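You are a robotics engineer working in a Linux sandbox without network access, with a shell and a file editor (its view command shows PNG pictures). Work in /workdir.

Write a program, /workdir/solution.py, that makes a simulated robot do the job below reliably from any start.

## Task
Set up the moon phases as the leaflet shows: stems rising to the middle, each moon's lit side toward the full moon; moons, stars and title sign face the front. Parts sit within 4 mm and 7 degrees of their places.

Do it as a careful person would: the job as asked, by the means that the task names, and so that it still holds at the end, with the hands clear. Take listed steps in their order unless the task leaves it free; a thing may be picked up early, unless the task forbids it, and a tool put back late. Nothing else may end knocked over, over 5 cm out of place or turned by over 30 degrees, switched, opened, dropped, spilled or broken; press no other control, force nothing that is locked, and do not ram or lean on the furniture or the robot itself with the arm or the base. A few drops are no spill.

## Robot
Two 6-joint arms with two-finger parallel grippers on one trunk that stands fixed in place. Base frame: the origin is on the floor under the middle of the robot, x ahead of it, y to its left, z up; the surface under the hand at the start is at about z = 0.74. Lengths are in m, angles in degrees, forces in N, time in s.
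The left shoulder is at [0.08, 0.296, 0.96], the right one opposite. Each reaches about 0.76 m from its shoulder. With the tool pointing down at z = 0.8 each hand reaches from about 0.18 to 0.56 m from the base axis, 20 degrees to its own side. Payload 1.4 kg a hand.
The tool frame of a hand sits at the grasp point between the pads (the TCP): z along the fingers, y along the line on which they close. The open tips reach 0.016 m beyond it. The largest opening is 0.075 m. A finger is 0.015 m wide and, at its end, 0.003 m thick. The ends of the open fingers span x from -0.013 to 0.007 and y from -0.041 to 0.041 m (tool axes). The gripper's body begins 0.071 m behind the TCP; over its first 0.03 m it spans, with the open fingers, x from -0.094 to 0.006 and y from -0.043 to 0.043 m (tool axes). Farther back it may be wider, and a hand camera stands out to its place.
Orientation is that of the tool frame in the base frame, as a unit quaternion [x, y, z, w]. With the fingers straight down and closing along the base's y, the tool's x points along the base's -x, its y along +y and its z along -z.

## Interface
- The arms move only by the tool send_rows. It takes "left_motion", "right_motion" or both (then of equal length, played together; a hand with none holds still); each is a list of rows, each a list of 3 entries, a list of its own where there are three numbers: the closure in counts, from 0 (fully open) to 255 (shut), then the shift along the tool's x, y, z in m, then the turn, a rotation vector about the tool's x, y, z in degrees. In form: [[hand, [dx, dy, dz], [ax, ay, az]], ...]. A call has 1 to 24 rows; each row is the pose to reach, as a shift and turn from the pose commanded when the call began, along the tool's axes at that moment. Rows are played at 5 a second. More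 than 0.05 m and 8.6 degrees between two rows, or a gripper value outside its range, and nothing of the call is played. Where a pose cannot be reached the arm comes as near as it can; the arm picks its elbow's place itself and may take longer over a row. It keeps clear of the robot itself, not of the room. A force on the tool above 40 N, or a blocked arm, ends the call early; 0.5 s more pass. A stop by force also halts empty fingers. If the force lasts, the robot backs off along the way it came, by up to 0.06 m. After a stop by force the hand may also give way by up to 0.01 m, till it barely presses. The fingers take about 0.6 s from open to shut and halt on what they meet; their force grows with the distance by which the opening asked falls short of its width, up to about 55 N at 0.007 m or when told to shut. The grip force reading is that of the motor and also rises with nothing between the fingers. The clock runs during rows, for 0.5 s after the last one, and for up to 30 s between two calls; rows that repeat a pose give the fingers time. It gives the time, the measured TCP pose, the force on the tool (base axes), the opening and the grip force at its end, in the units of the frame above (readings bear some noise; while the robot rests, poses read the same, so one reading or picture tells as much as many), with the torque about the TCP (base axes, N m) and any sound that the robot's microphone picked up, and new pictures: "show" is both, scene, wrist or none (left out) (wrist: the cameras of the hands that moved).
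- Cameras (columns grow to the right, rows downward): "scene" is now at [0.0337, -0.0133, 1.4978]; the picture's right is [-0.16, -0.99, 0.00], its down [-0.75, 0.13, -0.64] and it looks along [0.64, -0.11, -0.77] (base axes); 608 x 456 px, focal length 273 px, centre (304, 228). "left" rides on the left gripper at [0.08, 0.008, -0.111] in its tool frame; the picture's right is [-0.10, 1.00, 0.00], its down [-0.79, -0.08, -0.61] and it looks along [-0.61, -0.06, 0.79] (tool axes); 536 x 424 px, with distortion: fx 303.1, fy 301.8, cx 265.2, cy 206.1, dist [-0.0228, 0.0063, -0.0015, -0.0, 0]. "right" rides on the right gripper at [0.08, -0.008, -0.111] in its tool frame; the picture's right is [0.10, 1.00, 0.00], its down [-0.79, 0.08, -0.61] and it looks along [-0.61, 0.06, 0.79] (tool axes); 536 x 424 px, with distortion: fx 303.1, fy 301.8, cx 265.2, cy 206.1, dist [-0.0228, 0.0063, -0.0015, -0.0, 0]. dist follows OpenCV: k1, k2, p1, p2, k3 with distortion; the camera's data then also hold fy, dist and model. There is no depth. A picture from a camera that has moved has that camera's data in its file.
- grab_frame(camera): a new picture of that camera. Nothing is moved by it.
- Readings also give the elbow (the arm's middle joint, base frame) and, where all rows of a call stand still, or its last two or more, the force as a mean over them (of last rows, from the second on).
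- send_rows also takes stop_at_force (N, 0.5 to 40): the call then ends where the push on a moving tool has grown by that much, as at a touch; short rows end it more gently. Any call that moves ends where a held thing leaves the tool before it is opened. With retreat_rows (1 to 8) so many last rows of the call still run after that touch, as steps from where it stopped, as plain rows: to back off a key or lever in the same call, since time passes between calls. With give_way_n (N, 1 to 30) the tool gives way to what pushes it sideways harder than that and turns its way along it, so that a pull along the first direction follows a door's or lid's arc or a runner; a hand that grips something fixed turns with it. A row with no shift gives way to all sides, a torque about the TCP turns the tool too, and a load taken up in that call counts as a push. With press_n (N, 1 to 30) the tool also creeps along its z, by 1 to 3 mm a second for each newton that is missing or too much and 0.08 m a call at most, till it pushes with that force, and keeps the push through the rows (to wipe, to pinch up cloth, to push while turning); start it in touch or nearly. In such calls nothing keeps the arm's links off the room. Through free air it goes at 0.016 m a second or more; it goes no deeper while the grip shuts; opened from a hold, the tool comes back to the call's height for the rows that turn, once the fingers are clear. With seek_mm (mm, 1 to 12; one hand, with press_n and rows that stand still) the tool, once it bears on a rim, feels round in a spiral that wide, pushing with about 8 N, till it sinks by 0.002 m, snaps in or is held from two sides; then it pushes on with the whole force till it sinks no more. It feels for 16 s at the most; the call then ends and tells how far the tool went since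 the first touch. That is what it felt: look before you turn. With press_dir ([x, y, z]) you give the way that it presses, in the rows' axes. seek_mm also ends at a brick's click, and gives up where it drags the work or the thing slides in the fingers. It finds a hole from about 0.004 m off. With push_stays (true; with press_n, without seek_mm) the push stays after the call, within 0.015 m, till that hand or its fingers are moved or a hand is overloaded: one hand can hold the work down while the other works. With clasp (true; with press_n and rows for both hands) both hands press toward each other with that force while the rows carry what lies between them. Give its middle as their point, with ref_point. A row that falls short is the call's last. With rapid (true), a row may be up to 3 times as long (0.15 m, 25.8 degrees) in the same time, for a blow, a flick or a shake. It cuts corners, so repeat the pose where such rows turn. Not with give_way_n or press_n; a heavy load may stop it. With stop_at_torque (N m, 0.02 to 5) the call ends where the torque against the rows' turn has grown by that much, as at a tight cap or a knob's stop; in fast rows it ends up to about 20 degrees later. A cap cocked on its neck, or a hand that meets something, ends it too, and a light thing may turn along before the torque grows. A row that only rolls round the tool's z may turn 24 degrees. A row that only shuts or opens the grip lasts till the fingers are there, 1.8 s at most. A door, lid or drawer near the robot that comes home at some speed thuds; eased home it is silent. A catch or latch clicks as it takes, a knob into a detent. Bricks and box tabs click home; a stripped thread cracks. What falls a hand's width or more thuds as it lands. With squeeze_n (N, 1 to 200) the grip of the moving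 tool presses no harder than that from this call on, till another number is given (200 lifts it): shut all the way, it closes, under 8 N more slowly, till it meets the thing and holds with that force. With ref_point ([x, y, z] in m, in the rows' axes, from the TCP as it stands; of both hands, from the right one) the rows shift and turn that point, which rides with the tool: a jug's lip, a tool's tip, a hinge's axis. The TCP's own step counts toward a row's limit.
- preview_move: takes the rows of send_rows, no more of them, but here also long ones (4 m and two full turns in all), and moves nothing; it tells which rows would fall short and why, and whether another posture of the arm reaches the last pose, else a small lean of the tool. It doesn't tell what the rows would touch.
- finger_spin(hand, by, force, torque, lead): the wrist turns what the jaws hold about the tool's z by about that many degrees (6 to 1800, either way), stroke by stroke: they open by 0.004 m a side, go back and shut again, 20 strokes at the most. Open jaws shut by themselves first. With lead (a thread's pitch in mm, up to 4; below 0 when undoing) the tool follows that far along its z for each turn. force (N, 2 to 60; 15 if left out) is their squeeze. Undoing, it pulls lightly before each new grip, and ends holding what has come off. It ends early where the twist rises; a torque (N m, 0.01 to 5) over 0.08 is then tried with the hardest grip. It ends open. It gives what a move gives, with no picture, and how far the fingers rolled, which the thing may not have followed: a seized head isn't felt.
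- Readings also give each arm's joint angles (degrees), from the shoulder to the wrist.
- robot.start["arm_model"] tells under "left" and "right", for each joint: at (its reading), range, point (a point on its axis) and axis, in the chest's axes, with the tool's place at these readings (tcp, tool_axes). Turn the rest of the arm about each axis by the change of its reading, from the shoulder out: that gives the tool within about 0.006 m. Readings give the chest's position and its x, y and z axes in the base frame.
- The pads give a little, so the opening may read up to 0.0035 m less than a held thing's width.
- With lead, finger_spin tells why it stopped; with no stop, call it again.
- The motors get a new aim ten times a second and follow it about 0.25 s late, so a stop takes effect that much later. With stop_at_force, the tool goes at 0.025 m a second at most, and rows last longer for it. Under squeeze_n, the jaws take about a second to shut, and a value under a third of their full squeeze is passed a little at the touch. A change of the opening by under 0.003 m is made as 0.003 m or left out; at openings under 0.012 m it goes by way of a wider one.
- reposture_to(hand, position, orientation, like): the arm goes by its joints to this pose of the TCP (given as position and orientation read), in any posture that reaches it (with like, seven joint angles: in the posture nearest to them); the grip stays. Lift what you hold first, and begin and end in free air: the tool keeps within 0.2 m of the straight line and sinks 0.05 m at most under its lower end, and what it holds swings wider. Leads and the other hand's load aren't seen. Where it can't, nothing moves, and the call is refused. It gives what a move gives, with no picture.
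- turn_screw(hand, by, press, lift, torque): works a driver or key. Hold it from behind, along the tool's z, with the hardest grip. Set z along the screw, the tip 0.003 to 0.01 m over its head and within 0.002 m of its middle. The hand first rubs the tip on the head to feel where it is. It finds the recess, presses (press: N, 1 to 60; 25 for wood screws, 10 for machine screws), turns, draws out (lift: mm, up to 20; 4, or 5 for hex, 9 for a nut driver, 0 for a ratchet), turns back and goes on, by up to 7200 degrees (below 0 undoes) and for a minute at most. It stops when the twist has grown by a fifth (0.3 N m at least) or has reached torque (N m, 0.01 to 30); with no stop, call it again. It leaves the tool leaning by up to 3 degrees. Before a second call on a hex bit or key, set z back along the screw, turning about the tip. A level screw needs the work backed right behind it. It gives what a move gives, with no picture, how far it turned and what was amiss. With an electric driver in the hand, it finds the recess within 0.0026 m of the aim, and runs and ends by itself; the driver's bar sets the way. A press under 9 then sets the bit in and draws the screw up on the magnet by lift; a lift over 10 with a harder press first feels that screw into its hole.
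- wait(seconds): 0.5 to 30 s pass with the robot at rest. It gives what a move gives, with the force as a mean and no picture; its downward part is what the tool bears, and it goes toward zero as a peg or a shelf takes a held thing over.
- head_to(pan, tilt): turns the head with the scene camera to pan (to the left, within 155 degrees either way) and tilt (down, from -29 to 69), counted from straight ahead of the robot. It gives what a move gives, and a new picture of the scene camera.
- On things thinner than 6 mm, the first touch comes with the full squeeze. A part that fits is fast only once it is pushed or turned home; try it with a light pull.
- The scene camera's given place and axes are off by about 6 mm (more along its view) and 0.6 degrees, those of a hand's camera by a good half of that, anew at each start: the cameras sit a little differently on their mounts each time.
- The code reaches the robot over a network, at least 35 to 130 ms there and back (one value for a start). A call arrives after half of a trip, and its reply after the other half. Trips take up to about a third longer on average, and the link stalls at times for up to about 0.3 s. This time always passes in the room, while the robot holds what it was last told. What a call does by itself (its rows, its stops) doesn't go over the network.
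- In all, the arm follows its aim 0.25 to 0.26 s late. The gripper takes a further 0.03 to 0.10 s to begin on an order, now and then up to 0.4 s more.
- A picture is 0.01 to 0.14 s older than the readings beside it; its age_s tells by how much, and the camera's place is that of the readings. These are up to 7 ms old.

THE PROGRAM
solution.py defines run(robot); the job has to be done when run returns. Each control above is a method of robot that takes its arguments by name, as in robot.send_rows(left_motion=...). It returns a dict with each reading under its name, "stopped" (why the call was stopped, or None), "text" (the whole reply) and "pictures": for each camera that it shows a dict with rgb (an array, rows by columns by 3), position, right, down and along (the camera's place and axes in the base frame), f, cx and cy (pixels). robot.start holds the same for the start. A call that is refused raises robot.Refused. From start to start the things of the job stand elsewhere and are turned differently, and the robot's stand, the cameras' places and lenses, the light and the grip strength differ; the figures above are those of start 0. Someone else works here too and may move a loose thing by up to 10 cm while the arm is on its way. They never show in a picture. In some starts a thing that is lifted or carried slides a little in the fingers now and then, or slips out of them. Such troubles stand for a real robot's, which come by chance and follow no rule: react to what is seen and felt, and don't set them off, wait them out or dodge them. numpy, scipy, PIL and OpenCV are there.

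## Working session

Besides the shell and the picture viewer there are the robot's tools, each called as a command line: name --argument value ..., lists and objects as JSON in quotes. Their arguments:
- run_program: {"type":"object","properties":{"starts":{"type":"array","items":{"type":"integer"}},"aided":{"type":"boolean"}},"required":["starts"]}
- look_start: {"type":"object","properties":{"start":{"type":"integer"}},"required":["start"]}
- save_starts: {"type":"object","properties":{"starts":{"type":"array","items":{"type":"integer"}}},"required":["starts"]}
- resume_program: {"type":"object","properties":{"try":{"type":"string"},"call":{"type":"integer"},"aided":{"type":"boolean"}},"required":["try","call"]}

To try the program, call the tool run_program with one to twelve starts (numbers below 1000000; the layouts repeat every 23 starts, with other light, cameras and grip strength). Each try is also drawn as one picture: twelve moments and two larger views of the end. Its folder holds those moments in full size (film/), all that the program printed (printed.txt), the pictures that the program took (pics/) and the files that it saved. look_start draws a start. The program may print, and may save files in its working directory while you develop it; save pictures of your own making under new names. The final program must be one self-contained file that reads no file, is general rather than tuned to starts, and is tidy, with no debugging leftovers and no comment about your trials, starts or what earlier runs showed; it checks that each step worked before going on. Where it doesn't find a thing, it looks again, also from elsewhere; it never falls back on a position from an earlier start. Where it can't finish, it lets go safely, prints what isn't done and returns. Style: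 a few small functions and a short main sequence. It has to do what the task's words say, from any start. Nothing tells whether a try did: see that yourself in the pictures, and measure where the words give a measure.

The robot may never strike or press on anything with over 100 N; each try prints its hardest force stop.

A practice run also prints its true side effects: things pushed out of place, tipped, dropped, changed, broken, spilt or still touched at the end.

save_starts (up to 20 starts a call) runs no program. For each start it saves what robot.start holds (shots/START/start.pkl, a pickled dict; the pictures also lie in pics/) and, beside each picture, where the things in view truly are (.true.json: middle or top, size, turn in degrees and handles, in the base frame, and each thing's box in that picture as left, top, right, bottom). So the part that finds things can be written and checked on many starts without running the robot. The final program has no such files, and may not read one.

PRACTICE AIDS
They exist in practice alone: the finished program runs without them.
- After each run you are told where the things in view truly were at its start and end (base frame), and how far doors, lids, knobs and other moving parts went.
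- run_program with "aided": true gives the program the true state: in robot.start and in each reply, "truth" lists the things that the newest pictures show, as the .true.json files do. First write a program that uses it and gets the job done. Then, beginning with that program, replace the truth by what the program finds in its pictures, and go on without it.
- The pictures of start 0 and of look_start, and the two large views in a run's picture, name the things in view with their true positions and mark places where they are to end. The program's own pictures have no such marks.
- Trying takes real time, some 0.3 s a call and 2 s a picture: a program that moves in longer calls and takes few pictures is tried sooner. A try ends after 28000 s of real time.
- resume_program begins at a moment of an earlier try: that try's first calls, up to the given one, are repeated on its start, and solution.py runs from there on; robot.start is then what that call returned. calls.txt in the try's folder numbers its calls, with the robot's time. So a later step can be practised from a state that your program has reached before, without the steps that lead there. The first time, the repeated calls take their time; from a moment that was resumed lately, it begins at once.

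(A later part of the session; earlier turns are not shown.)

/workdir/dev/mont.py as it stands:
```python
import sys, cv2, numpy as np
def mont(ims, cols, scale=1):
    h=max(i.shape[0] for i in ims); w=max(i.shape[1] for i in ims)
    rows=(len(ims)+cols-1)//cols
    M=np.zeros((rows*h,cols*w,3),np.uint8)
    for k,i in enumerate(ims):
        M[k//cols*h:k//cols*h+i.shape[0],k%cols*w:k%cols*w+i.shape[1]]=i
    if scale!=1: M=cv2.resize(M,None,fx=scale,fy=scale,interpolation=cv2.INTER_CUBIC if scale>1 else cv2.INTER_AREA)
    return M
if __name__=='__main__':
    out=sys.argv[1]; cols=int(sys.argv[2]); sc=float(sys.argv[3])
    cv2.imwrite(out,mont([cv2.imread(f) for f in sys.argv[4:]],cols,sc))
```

View /workdir/v/a.png

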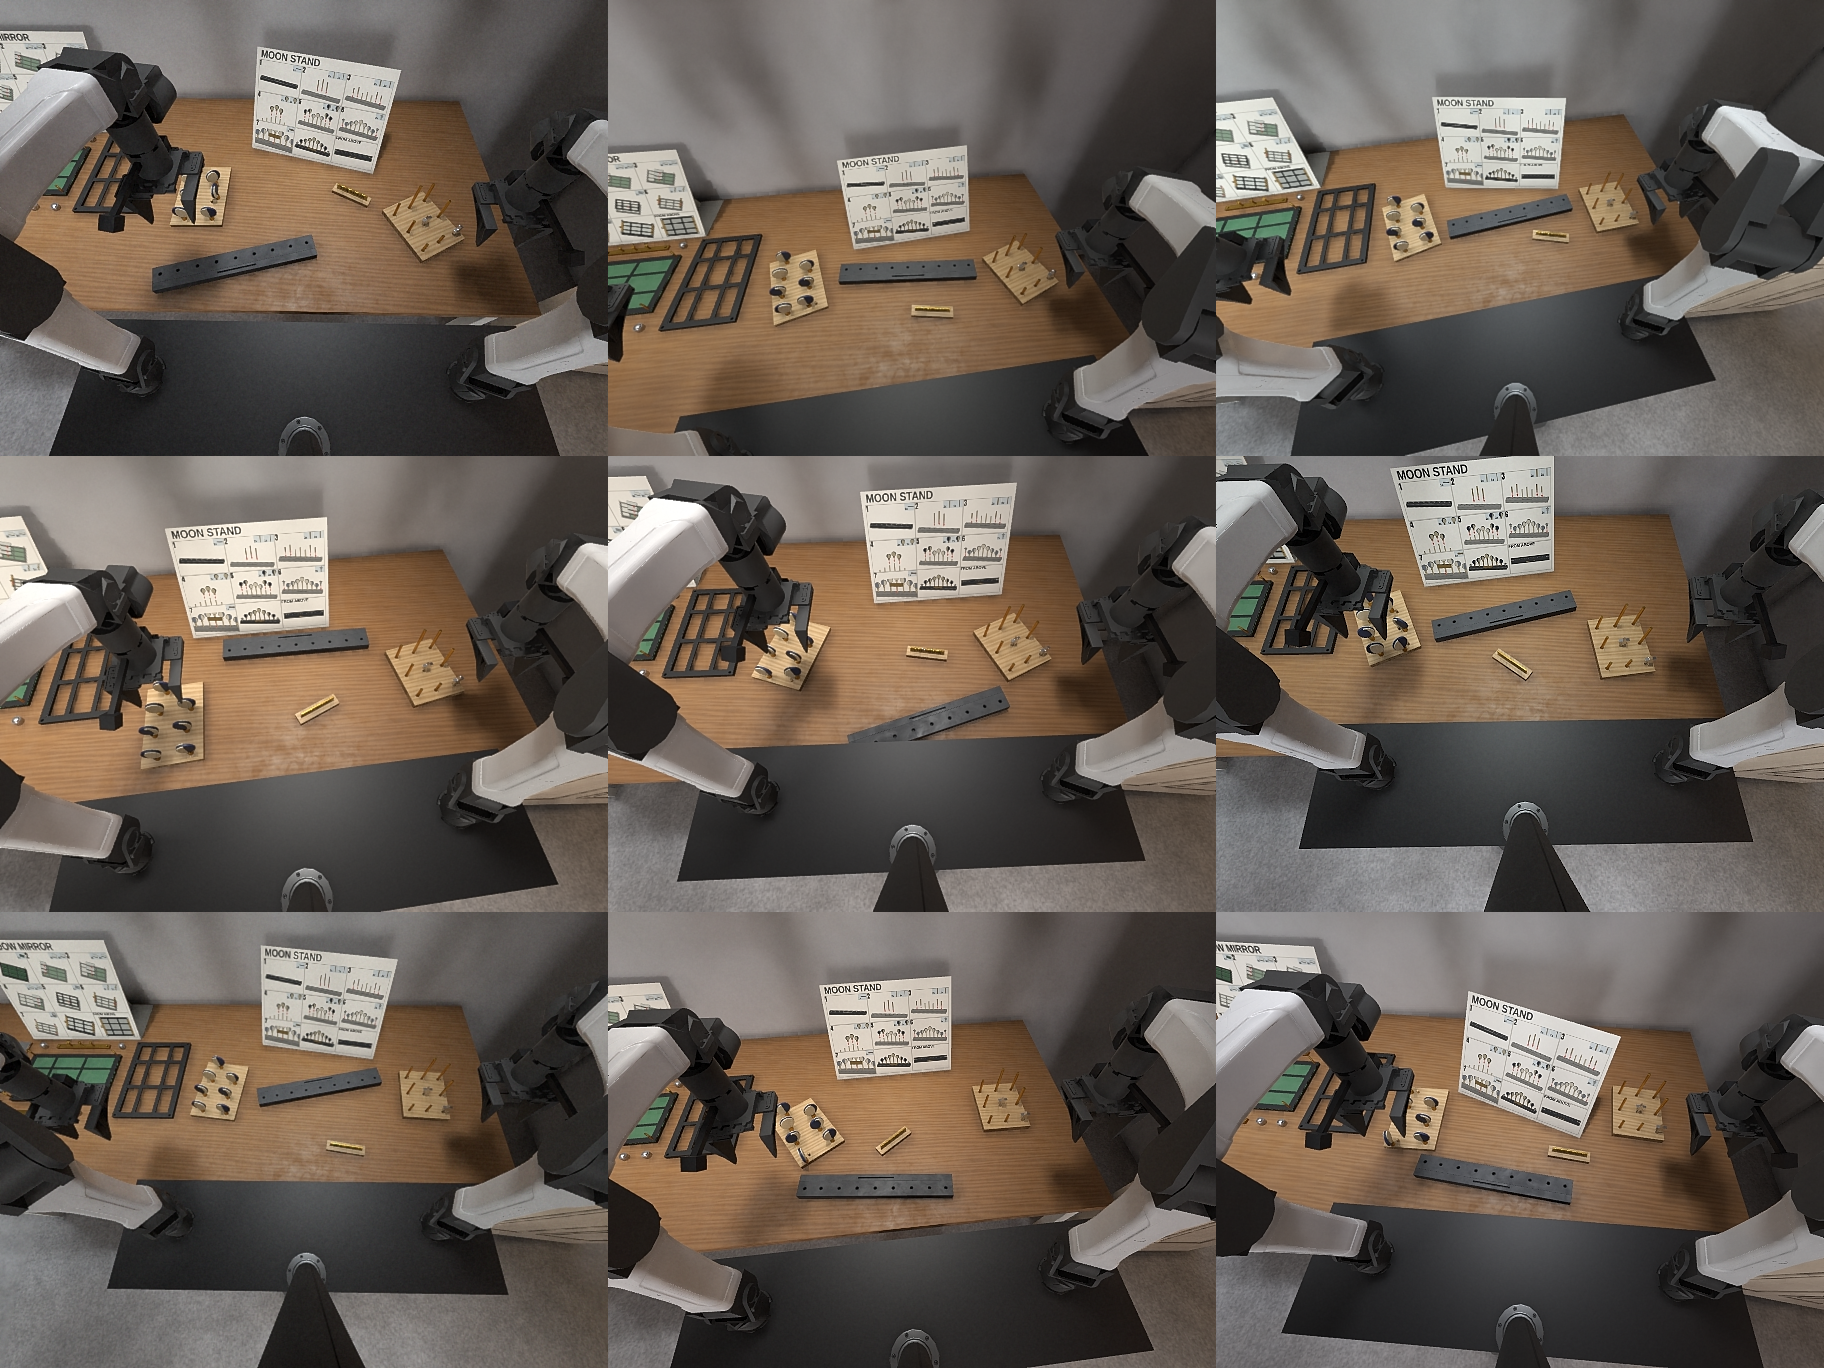

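View /workdir/v/b.png

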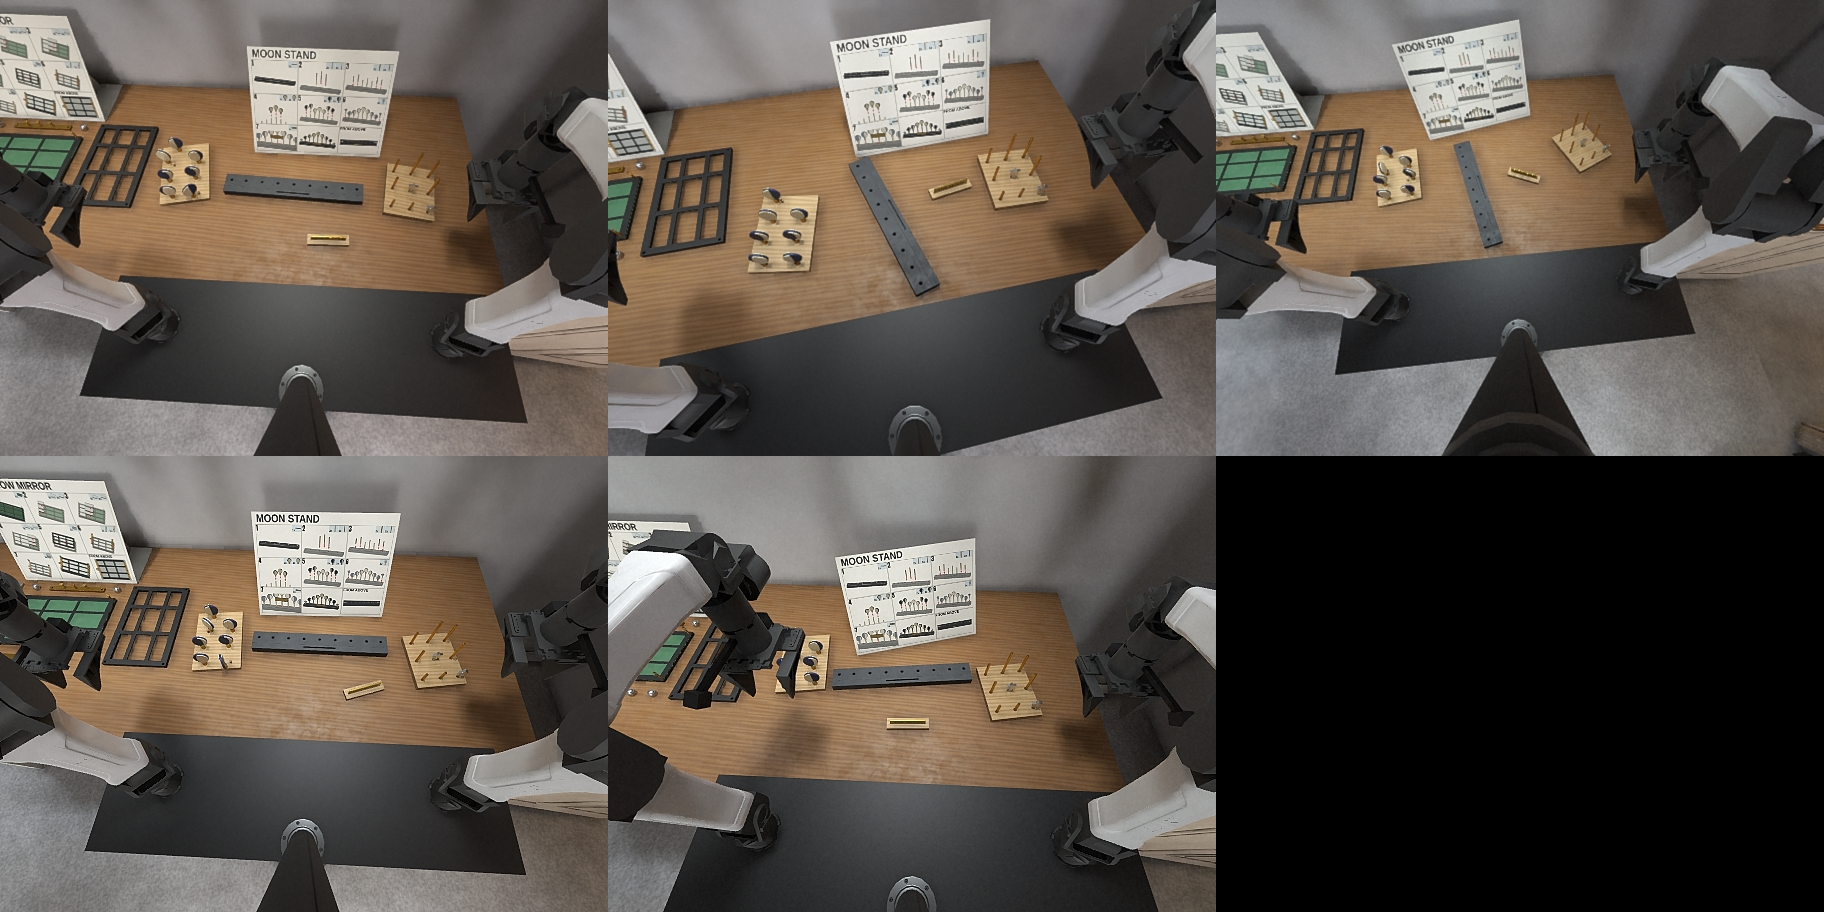

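```bash
cd /workdir; cat > dev/base.py <<'E'
import numpy as np, pickle, json
from scipy.spatial.transform import Rotation as Rot
DOWN=np.diag([-1.,1,-1])
def Rz(d): return Rot.from_euler('z',d,degrees=True).as_matrix()
def Ry(d): return Rot.from_euler('y',d,degrees=True).as_matrix()
def Rx(d): return Rot.from_euler('x',d,degrees=True).as_matrix()
class Arm:
    def __init__(s,robot,side):
        s.r=robot; s.side=side; st=robot.start
        s.p=np.array(st[side+'_position']); s.R=Rot.from_quat(st[side+'_orientation']).as_matrix(); s.g=0
    def go(s,p=None,R=None,g=None,step=0.04,turn=8,hold=1,verbose=True,**kw):
        p=s.p if p is None else np.array(p,float); R=s.R if R is None else R; g=s.g if g is None else g
        d=s.R.T@(p-s.p); w=Rot.from_matrix(s.R.T@R).as_rotvec(degrees=True)
        n=int(max(1,np.ceil(np.linalg.norm(d)/step),np.ceil(np.linalg.norm(w)/turn)))
        if n+hold>24:
            s.go(s.p+s.R@d/2,s.R@Rot.from_rotvec(w/2,degrees=True).as_matrix(),g,step,turn,0,verbose)
            return s.go(p,R,g,step,turn,hold,verbose,**kw)
        rows=[[g,list(d*k/n),list(w*k/n)] for k in range(1,n+1)]; rows+=[rows[-1]]*hold
        o=s.r.send_rows(**{s.side+'_motion':rows},**kw)
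        s.p,s.R,s.g=p,R,g
        s.o=o
        mp=np.array(o[s.side+'_position']); mR=Rot.from_quat(o[s.side+'_orientation']).as_matrix()
        s.mp,s.mR=mp,mR
        if verbose: print(s.side,'t',o['clock'],'cmd',p.round(4),'err mm',((mp-p)*1000).round(1),'rot',Rot.from_matrix(mR@R.T).as_rotvec(degrees=True).round(2),'F',o[s.side+'_ft_force'],'gap',o[s.side+'_finger_gap'],o['stopped'])
        return o
E
cat dev/base.py > solution.py; cat >> solution.py <<'E'
def run(robot):
    L=Arm(robot,'left'); R=Arm(robot,'right')
    print(robot.start.get('truth'))
    o=R.go([0.45,-0.1,1.0],DOWN@Ry(25),show='wrist'); print(o['text'])
    R.go([0.58,-0.03,0.97],DOWN@Ry(30),show='wrist')
    R.go([0.60,0.03,0.93],Rz(0)@DOWN@Ry(-25),show='wrist')
    R.go([0.50,0.0,0.9],DOWN,show='both')
    R.go([0.50,0.0,0.82],DOWN,show='both')
    R.go([0.36,-0.05,0.82],DOWN,show='wrist')
    R.go([0.36,-0.05,0.92],DOWN)
    R.go([0.42,-0.34,0.92],DOWN,show='wrist')
    R.go([0.30,-0.36,0.84],DOWN,show='wrist')
    L.go([0.45,0.34,0.92],DOWN,show='wrist')
    L.go([0.42,0.34,0.85],DOWN,show='wrist')
    L.go([0.36,0.33,0.80],DOWN@Ry(-20),show='wrist')
    L.go([0.36,0.2,0.95],DOWN)
    R.go([0.36,-0.1,0.95],DOWN)
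    L.go([0.36,0.05,0.93],Rz(-90)@DOWN@Ry(-30),show='both')
    R.go(g=255,hold=4,show='both')
    robot.grab_frame(camera='left')
E
```

```text
(no output)
```

run_program --starts '[1]' --aided true

```text
start 1: the program ran to its end; ended at 28 s after 17 calls; force stops 0; side effects: none; picture: runs/004_start1/film.png
truly, at the start (base frame, m): slate stand middle [0.524, 0.004, 0.753], turned -106.0 degrees; shortest stem middle [0.377, -0.344, 0.769], turned 106.0 degrees; crescent moon middle [0.504, 0.308, 0.783], turned -81.0 degrees; short stem middle [0.424, -0.273, 0.78], turned 106.0 degrees; half moon middle [0.614, 0.382, 0.783], turned 99.0 degrees; tall stem middle [0.517, -0.361, 0.791], turned 106.0 degrees; gibbous moon middle [0.434, 0.368, 0.783], turned -81.0 degrees; tallest stem middle [0.502, -0.308, 0.802], turned 106.0 degrees; full moon middle [0.552, 0.387, 0.783], turned -81.0 degrees; tall stem middle [0.455, -0.379, 0.791], turned 106.0 degrees; gibbous moon middle [0.565, 0.308, 0.783], turned 99.0 degrees; short stem middle [0.486, -0.255, 0.78], turned 106.0 degrees; half moon middle [0.447, 0.289, 0.783], turned 99.0 degrees; shortest stem middle [0.361, -0.292, 0.769], turned 106.0 degrees; crescent moon middle [0.491, 0.387, 0.783], turned -81.0 degrees; star pin middle [0.392, -0.397, 0.772], turned -74.0 degrees
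truly, at the end (base frame, m): slate stand middle [0.524, 0.004, 0.753], turned -106.0 degrees; shortest stem middle [0.377, -0.344, 0.769], turned 106.0 degrees; crescent moon middle [0.504, 0.308, 0.783], turned -81.0 degrees; short stem middle [0.424, -0.273, 0.78], turned 106.0 degrees; tall stem middle [0.517, -0.361, 0.791], turned 106.0 degrees; gibbous moon middle [0.434, 0.368, 0.783], turned -81.0 degrees; tallest stem middle [0.502, -0.308, 0.802], turned 106.0 degrees; tall stem middle [0.455, -0.379, 0.791], turned 106.0 degrees; short stem middle [0.486, -0.255, 0.78], turned 106.0 degrees; half moon middle [0.447, 0.289, 0.783], turned 99.0 degrees; shortest stem middle [0.361, -0.292, 0.769], turned 106.0 degrees; crescent moon middle [0.491, 0.387, 0.783], turned -81.0 degrees; star pin middle [0.392, -0.397, 0.772], turned -74.0 degrees; star pin middle [0.439, -0.326, 0.772], turned -74.0 degrees; title sign middle [0.33, -0.059, 0.76], turned -58.0 degrees; slotted block middle [0.33, -0.059, 0.747], turned -58.0 degrees
ion: [0.356, -0.2901, 0.9776]
right_orientation: [0.0, 0.996, -0.003, -0.085]
right_ft_force: [-3.5, -1.1, -2.4]
right_moment: [-0.01, -0.04, 0.05]
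right_finger_gap: 0.0751
right_finger_force: 0.0
right_joint angles: [1.7, 24.2, 0.0, 78.1, 87.4, 90.1, 1.6]
right_elbow: [0.188, -0.296, 1.2006]
right hand out of reach, approached as far as the arm can: row 4 (row 4: joint 4 at its end (1 is at the shoulder); short by 0.016 m and 1.0 degrees)
right joints allow a turn about the tool's z of: [120.0, -120.0]
chest position: [-0.0, -0.0, 0.96]
chest axes: [[1.0, 0.0001, 0.0], [-0.0001, 1.0, 0.0], [0.0, 0.0, 1.0]]
head pan, tilt: [-0.5, 56.1]
right t 2.1 cmd [ 0.58 -0.03  0.97] err mm [-221.1 -257.9    6.7] rot [ -0.45 -20.13   0.12] F [4.9, -0.6, 2.0] gap 0.0751 None
right t 4.4 cmd [0.6  0.03 0.93] err mm [-207.6 -257.9   14.3] rot [-4.700e-01 -1.992e+01  1.000e-02] F [-1.1, 0.6, -2.0] gap 0.0751 None
right t 6.0 cmd [0.5 0.  0.9] err mm [-189.5 -256.2  -15.5] rot [ -0.35 -20.87  -0.12] F [4.4, 1.9, 1.1] gap 0.0751 None
right t 7.3 cmd [0.5  0.   0.82] err mm [-162.9 -257.5  -10.2] rot [ -0.46 -20.51  -0.23] F [0.3, 0.7, 1.3] gap 0.0751 None
right t 8.3 cmd [ 0.36 -0.05  0.82] err mm [ -73.6 -227.   -30.7] rot [ -0.58 -19.92  -0.23] F [2.3, 2.1, -3.7] gap 0.0751 None
right t 9.5 cmd [ 0.36 -0.05  0.92] err mm [-100.6 -227.2  -67.8] rot [ -0.35 -19.7   -0.12] F [0.9, -1.5, -2.7] gap 0.0751 None
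right t 11.8 cmd [ 0.42 -0.34  0.92] err mm [-104.  -225.7  -41. ] rot [ -0.58 -20.04  -0.23] F [-1.8, 2.8, -0.2] gap 0.0751 None
right t 13.4 cmd [ 0.3  -0.36  0.84] err mm [ -67.7 -227.2  -75.4] rot [ -0.58 -19.92  -0.23] F [-0.5, 0.2, 1.0] gap 0.0751 None
left t 15.7 cmd [0.45 0.34 0.92] err mm [-0.7  1.1  1.3] rot [ 0.11 -0.23  0.  ] F [-4.0, -0.1, -1.3] gap 0.0751 None
left t 16.9 cmd [0.42 0.34 0.85] err mm [ 0.5 -0.6 -1. ] rot [0.11 0.34 0.11] F [7.0, 0.9, 0.4] gap 0.0751 None
left t 18.2 cmd [0.36 0.33 0.8 ] err mm [1.6 0.6 1.1] rot [-0.04  0.19  0.23] F [2.9, -0.5, 0.5] gap 0.0751 None
left t 20.0 cmd [0.36 0.2  0.95] err mm [-0.6  1.7  1.1] rot [ 0.   -0.11  0.11] F [2.9, -0.4, 0.9] gap 0.0751 None
right t 22.1 cmd [ 0.36 -0.1   0.95] err mm [-112.7 -240.   -75.4] rot [  0.  -19.7   0. ] F [-0.3, -0.8, -2.2] gap 0.0751 None
left t 25.3 cmd [0.36 0.05 0.93] err mm [-0.2  2.4  0.9] rot [ 0.41 -0.09  0.61] F [-0.8, 0.9, 0.1] gap 0.0751 None
right t 27.4 cmd [ 0.36 -0.1   0.95] err mm [-112.  -240.4  -74.1] rot [ -0.23 -20.04   0.  ] F [-0.2, 1.0, 0.0] gap 0.0 None
```

```bash
cd /workdir; ls runs/004_start1 runs/004_start1/pics runs/004_start1/film; head -c 3000 runs/004_start1/printed.txt; cat runs/004_start1/calls.txt | cut -c1-200
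```

```text
runs/004_start1:
calls.txt
film
film.png
pics
printed.txt
solution.py

runs/004_start1/film:
00_0s.png
01_6s.png
02_6s.png
03_7s.png
04_13s.png
05_13s.png
06_20s.png
07_20s.png
08_25s.png
09_27s.png
10_27s.png
11_28s.png

runs/004_start1/pics:
000_left.json
000_left.png
000_right.json
000_right.png
000_scene.json
000_scene.png
001_right.json
001_right.png
002_right.json
002_right.png
003_right.json
003_right.png
004_right.json
004_right.png
004_scene.json
004_scene.png
005_right.json
005_right.png
005_scene.json
005_scene.png
006_right.json
006_right.png
008_right.json
008_right.png
009_right.json
009_right.png
011_left.json
011_left.png
012_left.json
012_left.png
013_left.json
013_left.png
017_left.json
017_left.png
017_scene.json
017_scene.png
018_right.json
018_right.png
018_scene.json
018_scene.png
019_left.json
019_left.png
[{'name': 'slate stand', 'centre': [0.524, 0.004, 0.753], 'size': [0.43, 0.064, 0.026], 'yaw': -106.0, 'tilt': 0, 'foot_top_z': [0.74, 0.766]}, {'name': 'shortest stem', 'centre': [0.377, -0.344, 0.769], 'size': [0.008, 0.008, 0.05], 'yaw': 106.0, 'tilt': 0, 'foot_top_z': [0.744, 0.794]}, {'name': 'crescent moon', 'centre': [0.504, 0.308, 0.783], 'size': [0.044, 0.014, 0.059], 'yaw': -81.0, 'tilt': 0, 'foot_top_z': [0.754, 0.813]}, {'name': 'short stem', 'centre': [0.424, -0.273, 0.78], 'size': [0.008, 0.008, 0.072], 'yaw': 106.0, 'tilt': 0, 'foot_top_z': [0.744, 0.816]}, {'name': 'half moon', 'centre': [0.614, 0.382, 0.783], 'size': [0.044, 0.014, 0.059], 'yaw': 99.0, 'tilt': 0, 'foot_top_z': [0.754, 0.813]}, {'name': 'tall stem', 'centre': [0.517, -0.361, 0.791], 'size': [0.008, 0.008, 0.094], 'yaw': 106.0, 'tilt': 0, 'foot_top_z': [0.744, 0.838]}, {'name': 'gibbous moon', 'centre': [0.434, 0.368, 0.783], 'size': [0.044, 0.014, 0.059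], 'yaw': -81.0, 'tilt': 0, 'foot_top_z': [0.754, 0.813]}, {'name': 'tallest stem', 'centre': [0.502, -0.308, 0.802], 'size': [0.008, 0.008, 0.116], 'yaw': 106.0, 'tilt': 0, 'foot_top_z': [0.744, 0.86]}, {'name': 'full moon', 'centre': [0.552, 0.387, 0.783], 'size': [0.044, 0.014, 0.059], 'yaw': -81.0, 'tilt': 0, 'foot_top_z': [0.754, 0.813]}, {'name': 'tall stem', 'centre': [0.455, -0.379, 0.791], 'size': [0.008, 0.008, 0.094], 'yaw': 106.0, 'tilt': 0, 'foot_top_z': [0.744, 0.838]}, {'name': 'gibbous moon', 'centre': [0.565, 0.308, 0.783], 'size': [0.044, 0.014, 0.059], 'yaw': 99.0, 'tilt': 0, 'foot_top_z': [0.754, 0.813]}, {'name': 'short stem', 'centre': [0.486, -0.255, 0.78], 'size': [0.008, 0.008, 0.072], 'yaw': 106.0, 'tilt': 0, 'foot_top_z': [0.744, 0.816]}, {'name': 'half moon', 'centre': [0.447, 0.289, 0.783], 'size': [0.044, 0.014, 0.059], 'yaw': 99.0, 'tilt': 0, 'foot_top_z': [0.754, 0.813]}, {'name': 'shortest stem', 'centre': [0.361, -0.292, 0.769], 'size': [0.008, 0.008, 0.05], 'yaw': 106.0, 'tilt': 0, 'foot_top_z': [0.744, 0.794]}, {'name': 'crescent moon', 'centre': [0.491, 0.387, 0.783], 'size': [0.044, 0.014, 0.059], 'yaw': -81.0, 'tilt': 0, 'foot_top_z': [0.754, 0.813]}, {'name': 'star pin', 'centre': [0.392, -0.397, 0.772], 'size': [0.03, 0.008, 0.056], 'yaw': -74.0, 'tilt': 0, 'foot_top_z': [0.744, 0.8]}]
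right t 1.4 cmd [ 0.45 -0.1   1.  ] err mm [ -94.  -190.1  -22.4] rot [ -0.34 -15.24   0.07] F [-3.5, -1.1, -2.4] gap 0.0751 None
clock: 1.4
left_position: [0.2183, 0.5041, 1.0205]
left_orientation: [-0.001, 1.0, 0.007, 0.0]
left_ft_force: [-0.3, -1.0, 0.1]
left_moment: [-0.01, -0.01, 0.01]
left_finger_gap: 0.0751
left_finger_force: 0.1
left_joint angles: [-44.9, 3.4, 0.0, 91.8, 84.2, 90.6, -44.8]
left_elbow: [0.0851, 0.3251, 1.2241]
right_position: [0.356, -0.2901, 0.9776]
right_orientation: [0.0, 0.996, -0.003, -0.085]
right_ft_force: [-3.5, -1.1, -2.4]
right_moment: [-0.01, -0.04, 0.05]
right_finger_gap: 0.0751
right_finger_force: 0.0
right_joint angles: [1.7, 24.2, 0.0, 78.1, 87.4, 90.1, 1.1 1.4 s send_rows
2 2.1 s send_rows
3 4.4 s send_rows
4 6.0 s send_rows
5 7.3 s send_rows
6 8.3 s send_rows
7 9.5 s send_rows
8 11.8 s send_rows
9 13.4 s send_rows
10 15.7 s send_rows
11 16.9 s send_rows
12 18.2 s send_rows
13 20.0 s send_rows
14 22.1 s send_rows
15 25.3 s send_rows
16 27.4 s send_rows
17 27.5 s grab_frame
```

View /workdir/runs/004_start1/film.png

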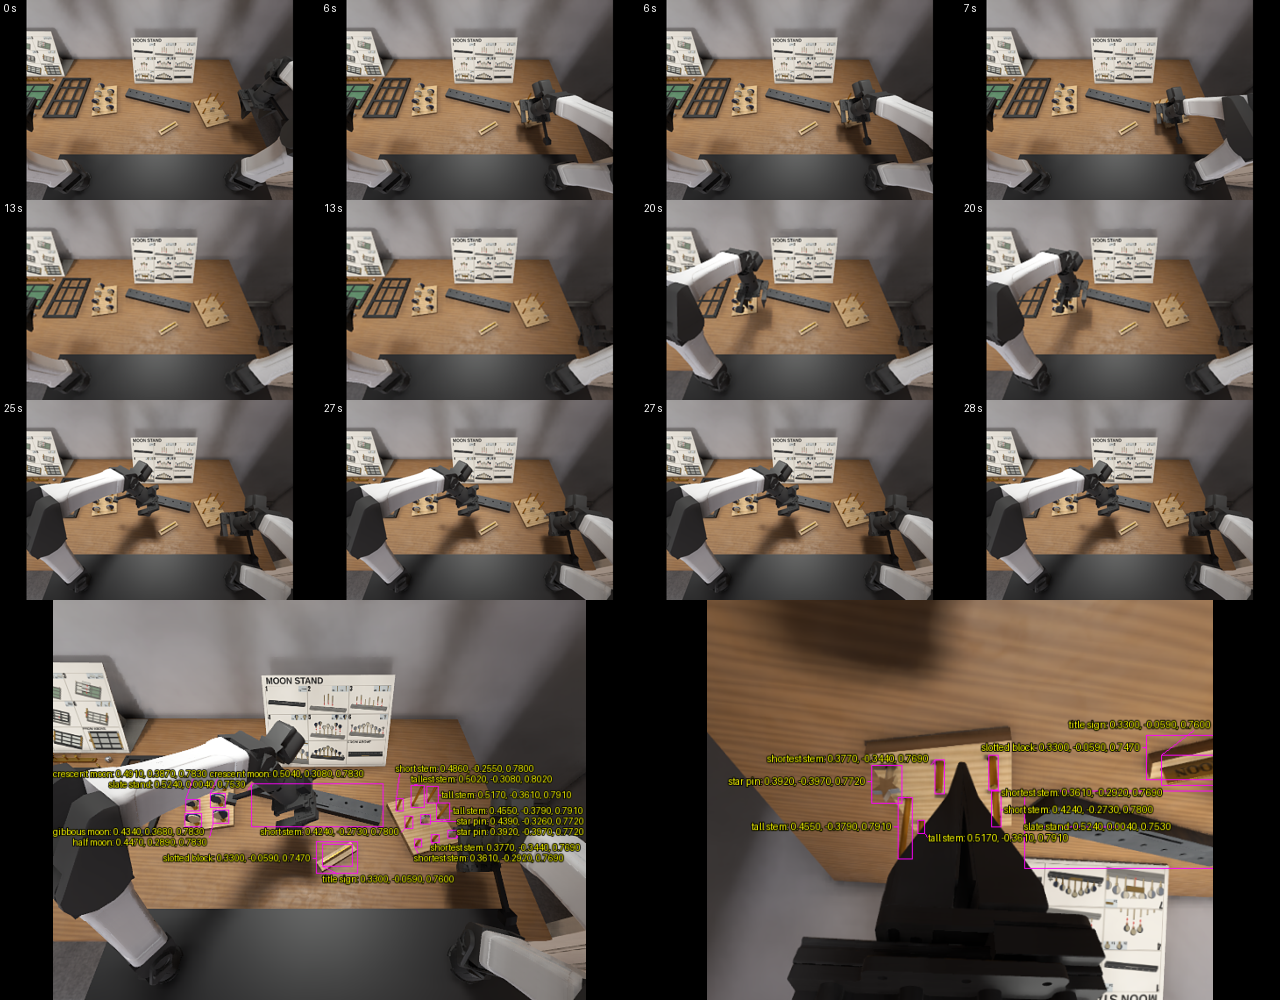

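```bash
cd /workdir; python3 - <<'E'
import cv2,sys
sys.path.insert(0,'dev')
from mont import mont
ims=[cv2.rotate(cv2.imread(f'runs/004_start1/pics/{n}.png'),cv2.ROTATE_180) for n in ['011_left','012_left','013_left','019_left']]
cv2.imwrite('v/a.png',mont(ims,2,1.8))
E
```

```text
(no output)
```

View /workdir/v/a.png

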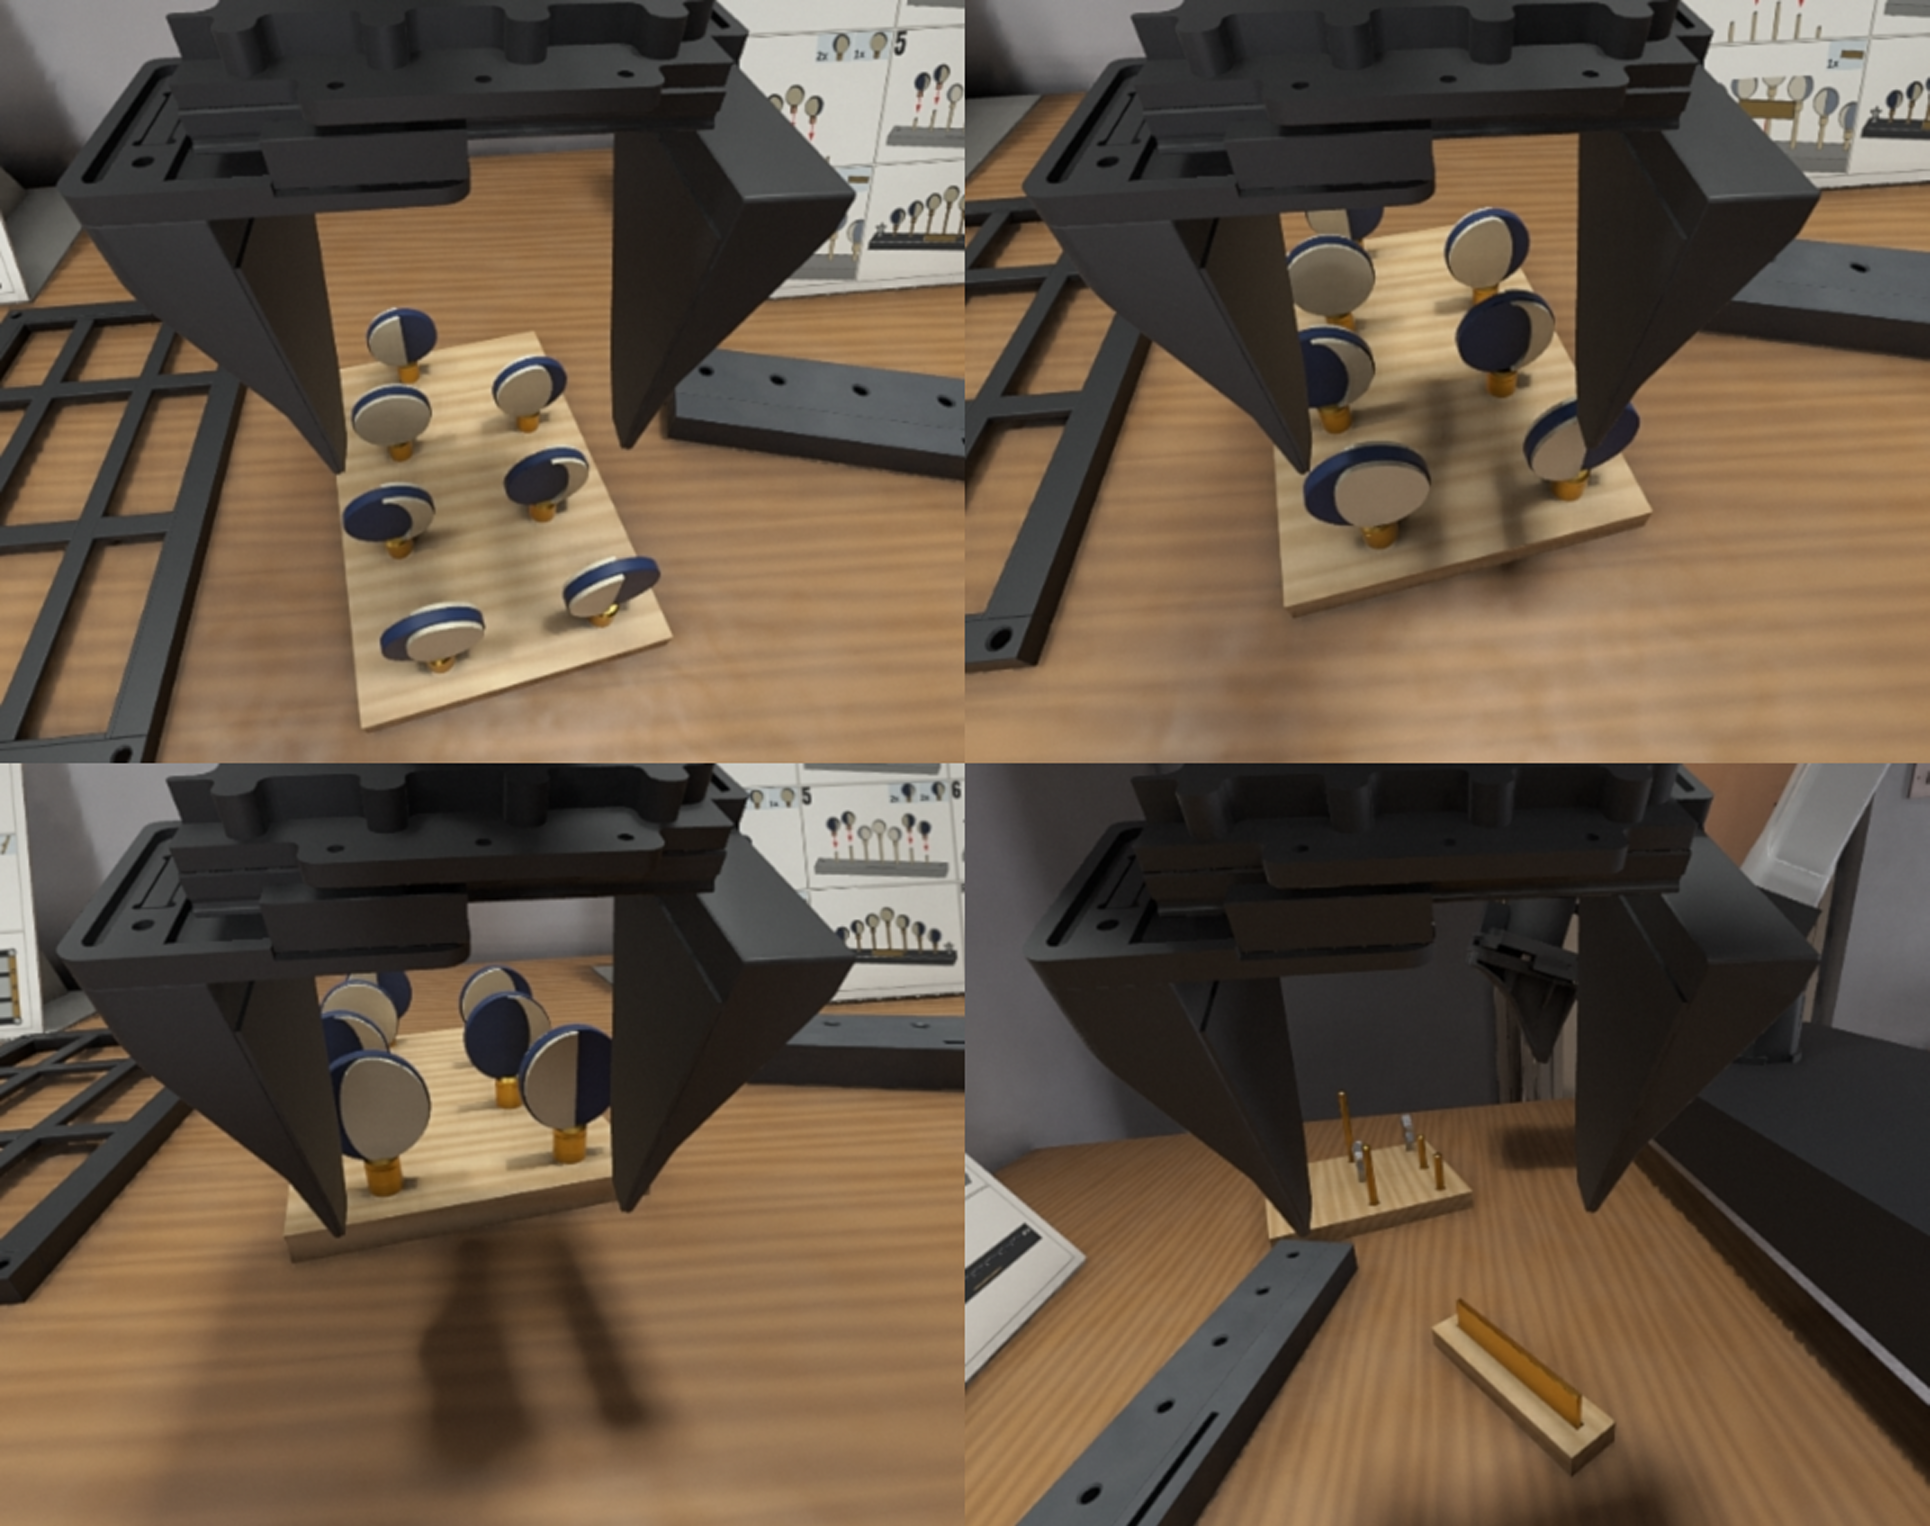

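```bash
cd /workdir; cat > dev/kin.py <<'E'
import numpy as np, pickle
from scipy.spatial.transform import Rotation as Rot
DOWN=np.diag([-1.,1,-1])
def rot(ax,a):
    x,y,z=ax; K=np.array([[0,-z,y],[z,0,-x],[-y,x,0]])
    return np.eye(3)+np.sin(a)*K+(1-np.cos(a))*K@K
def Rz(d): return rot((0,0,1),np.radians(d))
def Ry(d): return rot((0,1,0),np.radians(d))
def Rx(d): return rot((1,0,0),np.radians(d))
class Kin:
    def __init__(s,st,side):
        m=st['arm_model'][side]; k=[0,1,3,4,5,6]; c=np.array(st['chest position'])
        s.q0=np.radians(np.array(m['at'])[k]); s.lim=np.radians(np.array(m['range'])[k])
        s.pt=np.array(m['point'])[k]+c; s.ax=np.array(m['axis'])[k]; s.ax/=np.linalg.norm(s.ax,axis=1)[:,None]
        s.p0=np.array(m['tcp'])+c; s.R0=Rot.from_matrix(np.array(m['tool_axes']).T).as_matrix()
    def fk(s,q):
        R=np.eye(3); t=np.zeros(3); A=[];P=[]
        for i in range(6):
            A.append(R@s.ax[i]); P.append(R@s.pt[i]+t)
            Ri=rot(s.ax[i],q[i]-s.q0[i]); t=t+R@(s.pt[i]-Ri@s.pt[i]); R=R@Ri
        return R@s.p0+t,R@s.R0,np.array(A),np.array(P)
    def ik(s,p,R,q=None):
        q=s.q0.copy() if q is None else q.copy()
        for it in range(60):
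            pc,Rc,A,P=s.fk(q)
            e=np.r_[p-pc,0.2*Rot.from_matrix(R@Rc.T).as_rotvec()]
            if np.linalg.norm(e)<1e-4: return q,True
            J=np.vstack([np.cross(A,pc-P).T,0.2*A.T])
            d=J.T@np.linalg.solve(J@J.T+1e-4*np.eye(6),e); d*=min(1,0.4/np.abs(d).max())
            q=np.clip(q+d,s.lim[:,0],s.lim[:,1])
        return q,False
E
python3 - <<'E'
import sys; sys.path.insert(0,'/workdir/dev')
from kin import *
st=pickle.load(open('/workdir/shots/0/start.pkl','rb'))
K=Kin(st,'left')
p,R,A,P=K.fk(np.radians([0,0,90,90,90,0])); print(p,R.round(3),A.round(3),P.round(4),sep='\n')
K2=Kin(st,'right')
p,R,A,P=K2.fk(np.radians([0,0,90,90,90,0])); print(p,R.round(3),A.round(3),P.round(4),sep='\n')
for tilt in [0,10,20,30,40,50]:
    o=[]
    for z in [0.76,0.8,0.85,0.9,0.95,1.0]:
        ok=[r for r in np.arange(0.05,0.8,0.01) if K.ik(np.array([0.06+r,0.3,z]),DOWN@Ry(-tilt))[1]]
        o.append(f'z{z}: {min(ok):.2f}-{max(ok):.2f}' if ok else '-')
    print(tilt,o)
for s in range(23):
    st=pickle.load(open(f'/workdir/shots/{s}/start.pkl','rb'))
    print(s,st['chest position'],st['left_position'],st['right_position'],st['head pan, tilt'],st['pictures']['scene']['position'],st['pictures']['scene']['f'],st['pictures']['left']['f'],st['pictures']['right']['f'],st['pictures']['left']['cx'],st['pictures']['left']['dist'])
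E
```

```text
[0.2811191  0.29976826 1.04384024]
[[-1. -0. -0.]
 [-0.  1. -0.]
 [ 0. -0. -1.]]
[[ 0.  0. -1.]
 [-0.  1.  0.]
 [-0.  1.  0.]
 [-0.  1. -0.]
 [ 1.  0. -0.]
 [ 0.  0.  1.]]
[[0.0601 0.2998 0.9192]
 [0.0801 0.2998 0.9601]
 [0.0801 0.2998 1.2242]
 [0.3252 0.2998 1.2841]
 [0.3647 0.2998 1.2101]
 [0.3251 0.2998 1.1748]]
[ 0.28114153 -0.30019936  1.04378821]
[[-1.  0. -0.]
 [ 0.  1. -0.]
 [ 0. -0. -1.]]
[[ 0.  0.  1.]
 [ 0.  1.  0.]
 [ 0.  1.  0.]
 [ 0.  1.  0.]
 [-1.  0.  0.]
 [-0. -0. -1.]]
[[ 0.0601 -0.3002  0.9192]
 [ 0.0801 -0.3002  0.9601]
 [ 0.0802 -0.3002  1.2241]
 [ 0.3251 -0.3002  1.2841]
 [ 0.3646 -0.3002  1.21  ]
 [ 0.3251 -0.3003  1.1748]]
0 ['z0.76: 0.06-0.49', 'z0.8: 0.05-0.48', 'z0.85: 0.05-0.47', 'z0.9: 0.05-0.45', 'z0.95: 0.05-0.41', 'z1.0: 0.10-0.35']
10 ['z0.76: 0.10-0.53', 'z0.8: 0.05-0.52', 'z0.85: 0.05-0.51', 'z0.9: 0.05-0.50', 'z0.95: 0.05-0.47', 'z1.0: 0.07-0.43']
20 ['z0.76: 0.14-0.57', 'z0.8: 0.09-0.57', 'z0.85: 0.05-0.56', 'z0.9: 0.05-0.54', 'z0.95: 0.05-0.52', 'z1.0: 0.06-0.49']
30 ['z0.76: 0.19-0.61', 'z0.8: 0.16-0.61', 'z0.85: 0.07-0.60', 'z0.9: 0.05-0.58', 'z0.95: 0.05-0.56', 'z1.0: 0.05-0.54']
40 ['z0.76: 0.23-0.65', 'z0.8: 0.21-0.65', 'z0.85: 0.12-0.64', 'z0.9: 0.09-0.63', 'z0.95: 0.05-0.61', 'z1.0: 0.05-0.59']
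50 ['z0.76: 0.26-0.69', 'z0.8: 0.26-0.69', 'z0.85: 0.21-0.68', 'z0.9: 0.14-0.67', 'z0.95: 0.11-0.66', 'z1.0: 0.05-0.63']
0 [0.0001, -0.0002, 0.9601] [0.3189, 0.2347, 1.0006] [0.2843, -0.4287, 0.9622] [-9.5, 49.9] [ 0.0337 -0.0133  1.4978] 273.3 303.1 303.1 265.2 [-0.0228  0.0063 -0.0015 -0.      0.    ]
1 [-0.0, -0.0, 0.96] [0.2183, 0.5041, 1.0205] [0.2951, -0.4132, 0.9629] [-0.5, 56.1] [ 2.8300e-02 -7.0000e-04  1.4894e+00] 311.2 303.1 303.1 265.2 [-0.0228  0.0063 -0.0015 -0.      0.    ]
2 [0.0001, 0.0, 0.9603] [0.2991, 0.1482, 1.0108] [0.3121, -0.1162, 0.9636] [-6.9, 59.3] [ 0.024  -0.0085  1.4854] 262.9 303.1 303.1 265.2 [-0.0228  0.0063 -0.0015 -0.      0.    ]
3 [-0.0001, 0.0001, 0.96] [0.3155, 0.2341, 1.01] [0.2936, -0.4159, 1.0018] [6.9, 61.0] [0.0219 0.0082 1.4833] 262.1 303.1 303.1 265.2 [-0.0228  0.0063 -0.0015 -0.      0.    ]
4 [-0.0001, 0.0, 0.9599] [0.1921, 0.5258, 0.9883] [0.3064, -0.3823, 0.9608] [3.9, 54.0] [0.0303 0.0052 1.4922] 268.0 303.1 303.1 265.2 [-0.0228  0.0063 -0.0015 -0.      0.    ]
5 [0.0001, 0.0001, 0.9599] [0.3087, 0.2471, 0.9644] [0.2977, -0.407, 0.9858] [-12.3, 59.1] [ 0.0231 -0.0151  1.4856] 234.8 303.1 303.1 265.2 [-0.0228  0.0063 -0.0015 -0.      0.    ]
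6 [-0.0, -0.0, 0.9601] [0.2099, 0.5076, 1.0247] [0.2992, -0.4049, 0.9608] [7.0, 59.0] [0.0243 0.0087 1.4857] 299.6 303.1 303.1 265.2 [-0.0228  0.0063 -0.0015 -0.      0.    ]
7 [0.0002, 0.0001, 0.9599] [0.3197, 0.23, 0.9639] [0.2967, -0.4083, 0.961] [-2.3, 54.7] [ 0.0298 -0.0031  1.4912] 245.1 303.1 303.1 265.2 [-0.0228  0.0063 -0.0015 -0.      0.    ]
8 [-0.0001, -0.0, 0.9601] [0.3006, 0.1472, 1.0249] [0.2735, -0.4435, 0.962] [-3.7, 61.7] [ 0.0214 -0.0044  1.4825] 306.4 303.1 303.1 265.2 [-0.0228  0.0063 -0.0015 -0.      0.    ]
9 [0.0, -0.0001, 0.9599] [0.306, 0.2486, 1.0318] [0.3043, -0.3856, 0.9612] [1.1, 60.1] [2.3400e-02 1.3000e-03 1.4843e+00] 294.7 303.1 303.1 265.2 [-0.0228  0.0063 -0.0015 -0.      0.    ]
10 [0.0001, -0.0001, 0.9599] [0.2372, 0.4879, 1.0271] [0.2842, -0.4364, 0.9633] [-7.1, 49.1] [ 0.0351 -0.01    1.499 ] 267.4 303.1 303.1 265.2 [-0.0228  0.0063 -0.0015 -0.      0.    ]
11 [-0.0001, 0.0001, 0.9599] [0.2495, 0.4807, 0.9627] [0.2742, -0.4476, 0.9621] [-10.6, 60.5] [ 0.0217 -0.0127  1.4838] 249.6 303.1 303.1 265.2 [-0.0228  0.0063 -0.0015 -0.      0.    ]
12 [0.0001, 0.0001, 0.9599] [0.3104, 0.2436, 0.9642] [0.2866, -0.4304, 0.9628] [-7.4, 60.9] [ 0.0218 -0.0088  1.4833] 300.8 303.1 303.1 265.2 [-0.0228  0.0063 -0.0015 -0.      0.    ]
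13 [-0.0, -0.0, 0.9599] [0.3197, 0.231, 1.0104] [0.2955, -0.4117, 0.9624] [-2.6, 65.1] [ 0.0169 -0.0028  1.4785] 282.9 303.1 303.1 265.2 [-0.0228  0.0063 -0.0015 -0.      0.    ]
14 [-0.0, 0.0, 0.96] [0.3098, 0.3106, 0.9967] [0.3062, -0.3845, 0.9625] [-1.2, 68.8] [ 1.2000e-02 -1.2000e-03  1.4747e+00] 281.9 303.1 303.1 265.2 [-0.0228  0.0063 -0.0015 -0.      0.    ]
15 [0.0001, -0.0, 0.96] [0.2377, 0.4949, 0.9639] [0.2818, -0.4315, 0.993] [0.2, 67.3] [1.4100e-02 2.0000e-04 1.4762e+00] 248.4 303.1 303.1 265.2 [-0.0228  0.0063 -0.0015 -0.      0.    ]
16 [0.0001, -0.0002, 0.9599] [0.3161, 0.2785, 1.0143] [0.2923, -0.4147, 1.0087] [-6.4, 57.3] [ 0.0264 -0.0081  1.4879] 277.7 303.1 303.1 265.2 [-0.0228  0.0063 -0.0015 -0.      0.    ]
17 [-0.0, -0.0001, 0.96] [0.2689, 0.2884, 1.016] [0.3047, -0.3811, 0.9611] [4.6, 62.4] [0.0203 0.0053 1.4816] 275.6 303.1 303.1 265.2 [-0.0228  0.0063 -0.0015 -0.      0.    ]
18 [-0.0003, -0.0001, 0.96] [0.1995, 0.5237, 0.9647] [0.3044, -0.388, 0.962] [2.7, 65.0] [0.0183 0.003  1.4763] 278.2 303.1 303.1 265.2 [-0.0228  0.0063 -0.0015 -0.      0.    ]
19 [0.0002, -0.0, 0.9598] [0.2435, 0.4828, 0.964] [0.2788, -0.4395, 1.0173] [-12.2, 62.7] [ 0.0187 -0.014   1.4813] 306.5 303.1 303.1 265.2 [-0.0228  0.0063 -0.0015 -0.      0.    ]
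20 [0.0001, 0.0001, 0.9603] [0.1966, 0.5215, 0.9651] [0.3052, -0.3858, 0.9624] [-6.1, 68.8] [ 0.0117 -0.0062  1.4747] 232.1 303.1 303.1 265.2 [-0.0228  0.0063 -0.0015 -0.      0.    ]
21 [0.0, -0.0001, 0.96] [0.2353, 0.4965, 0.9629] [0.2854, -0.4277, 1.0022] [1.8, 64.9] [0.0173 0.002  1.4788] 266.4 303.1 303.1 265.2 [-0.0228  0.0063 -0.0015 -0.      0.    ]
22 [0.0001, 0.0, 0.96] [0.2797, 0.2793, 1.0341] [0.2992, -0.3968, 0.9634] [2.7, 58.1] [0.0257 0.0034 1.4868] 275.6 303.1 303.1 265.2 [-0.0228  0.0063 -0.0015 -0.      0.    ]
```

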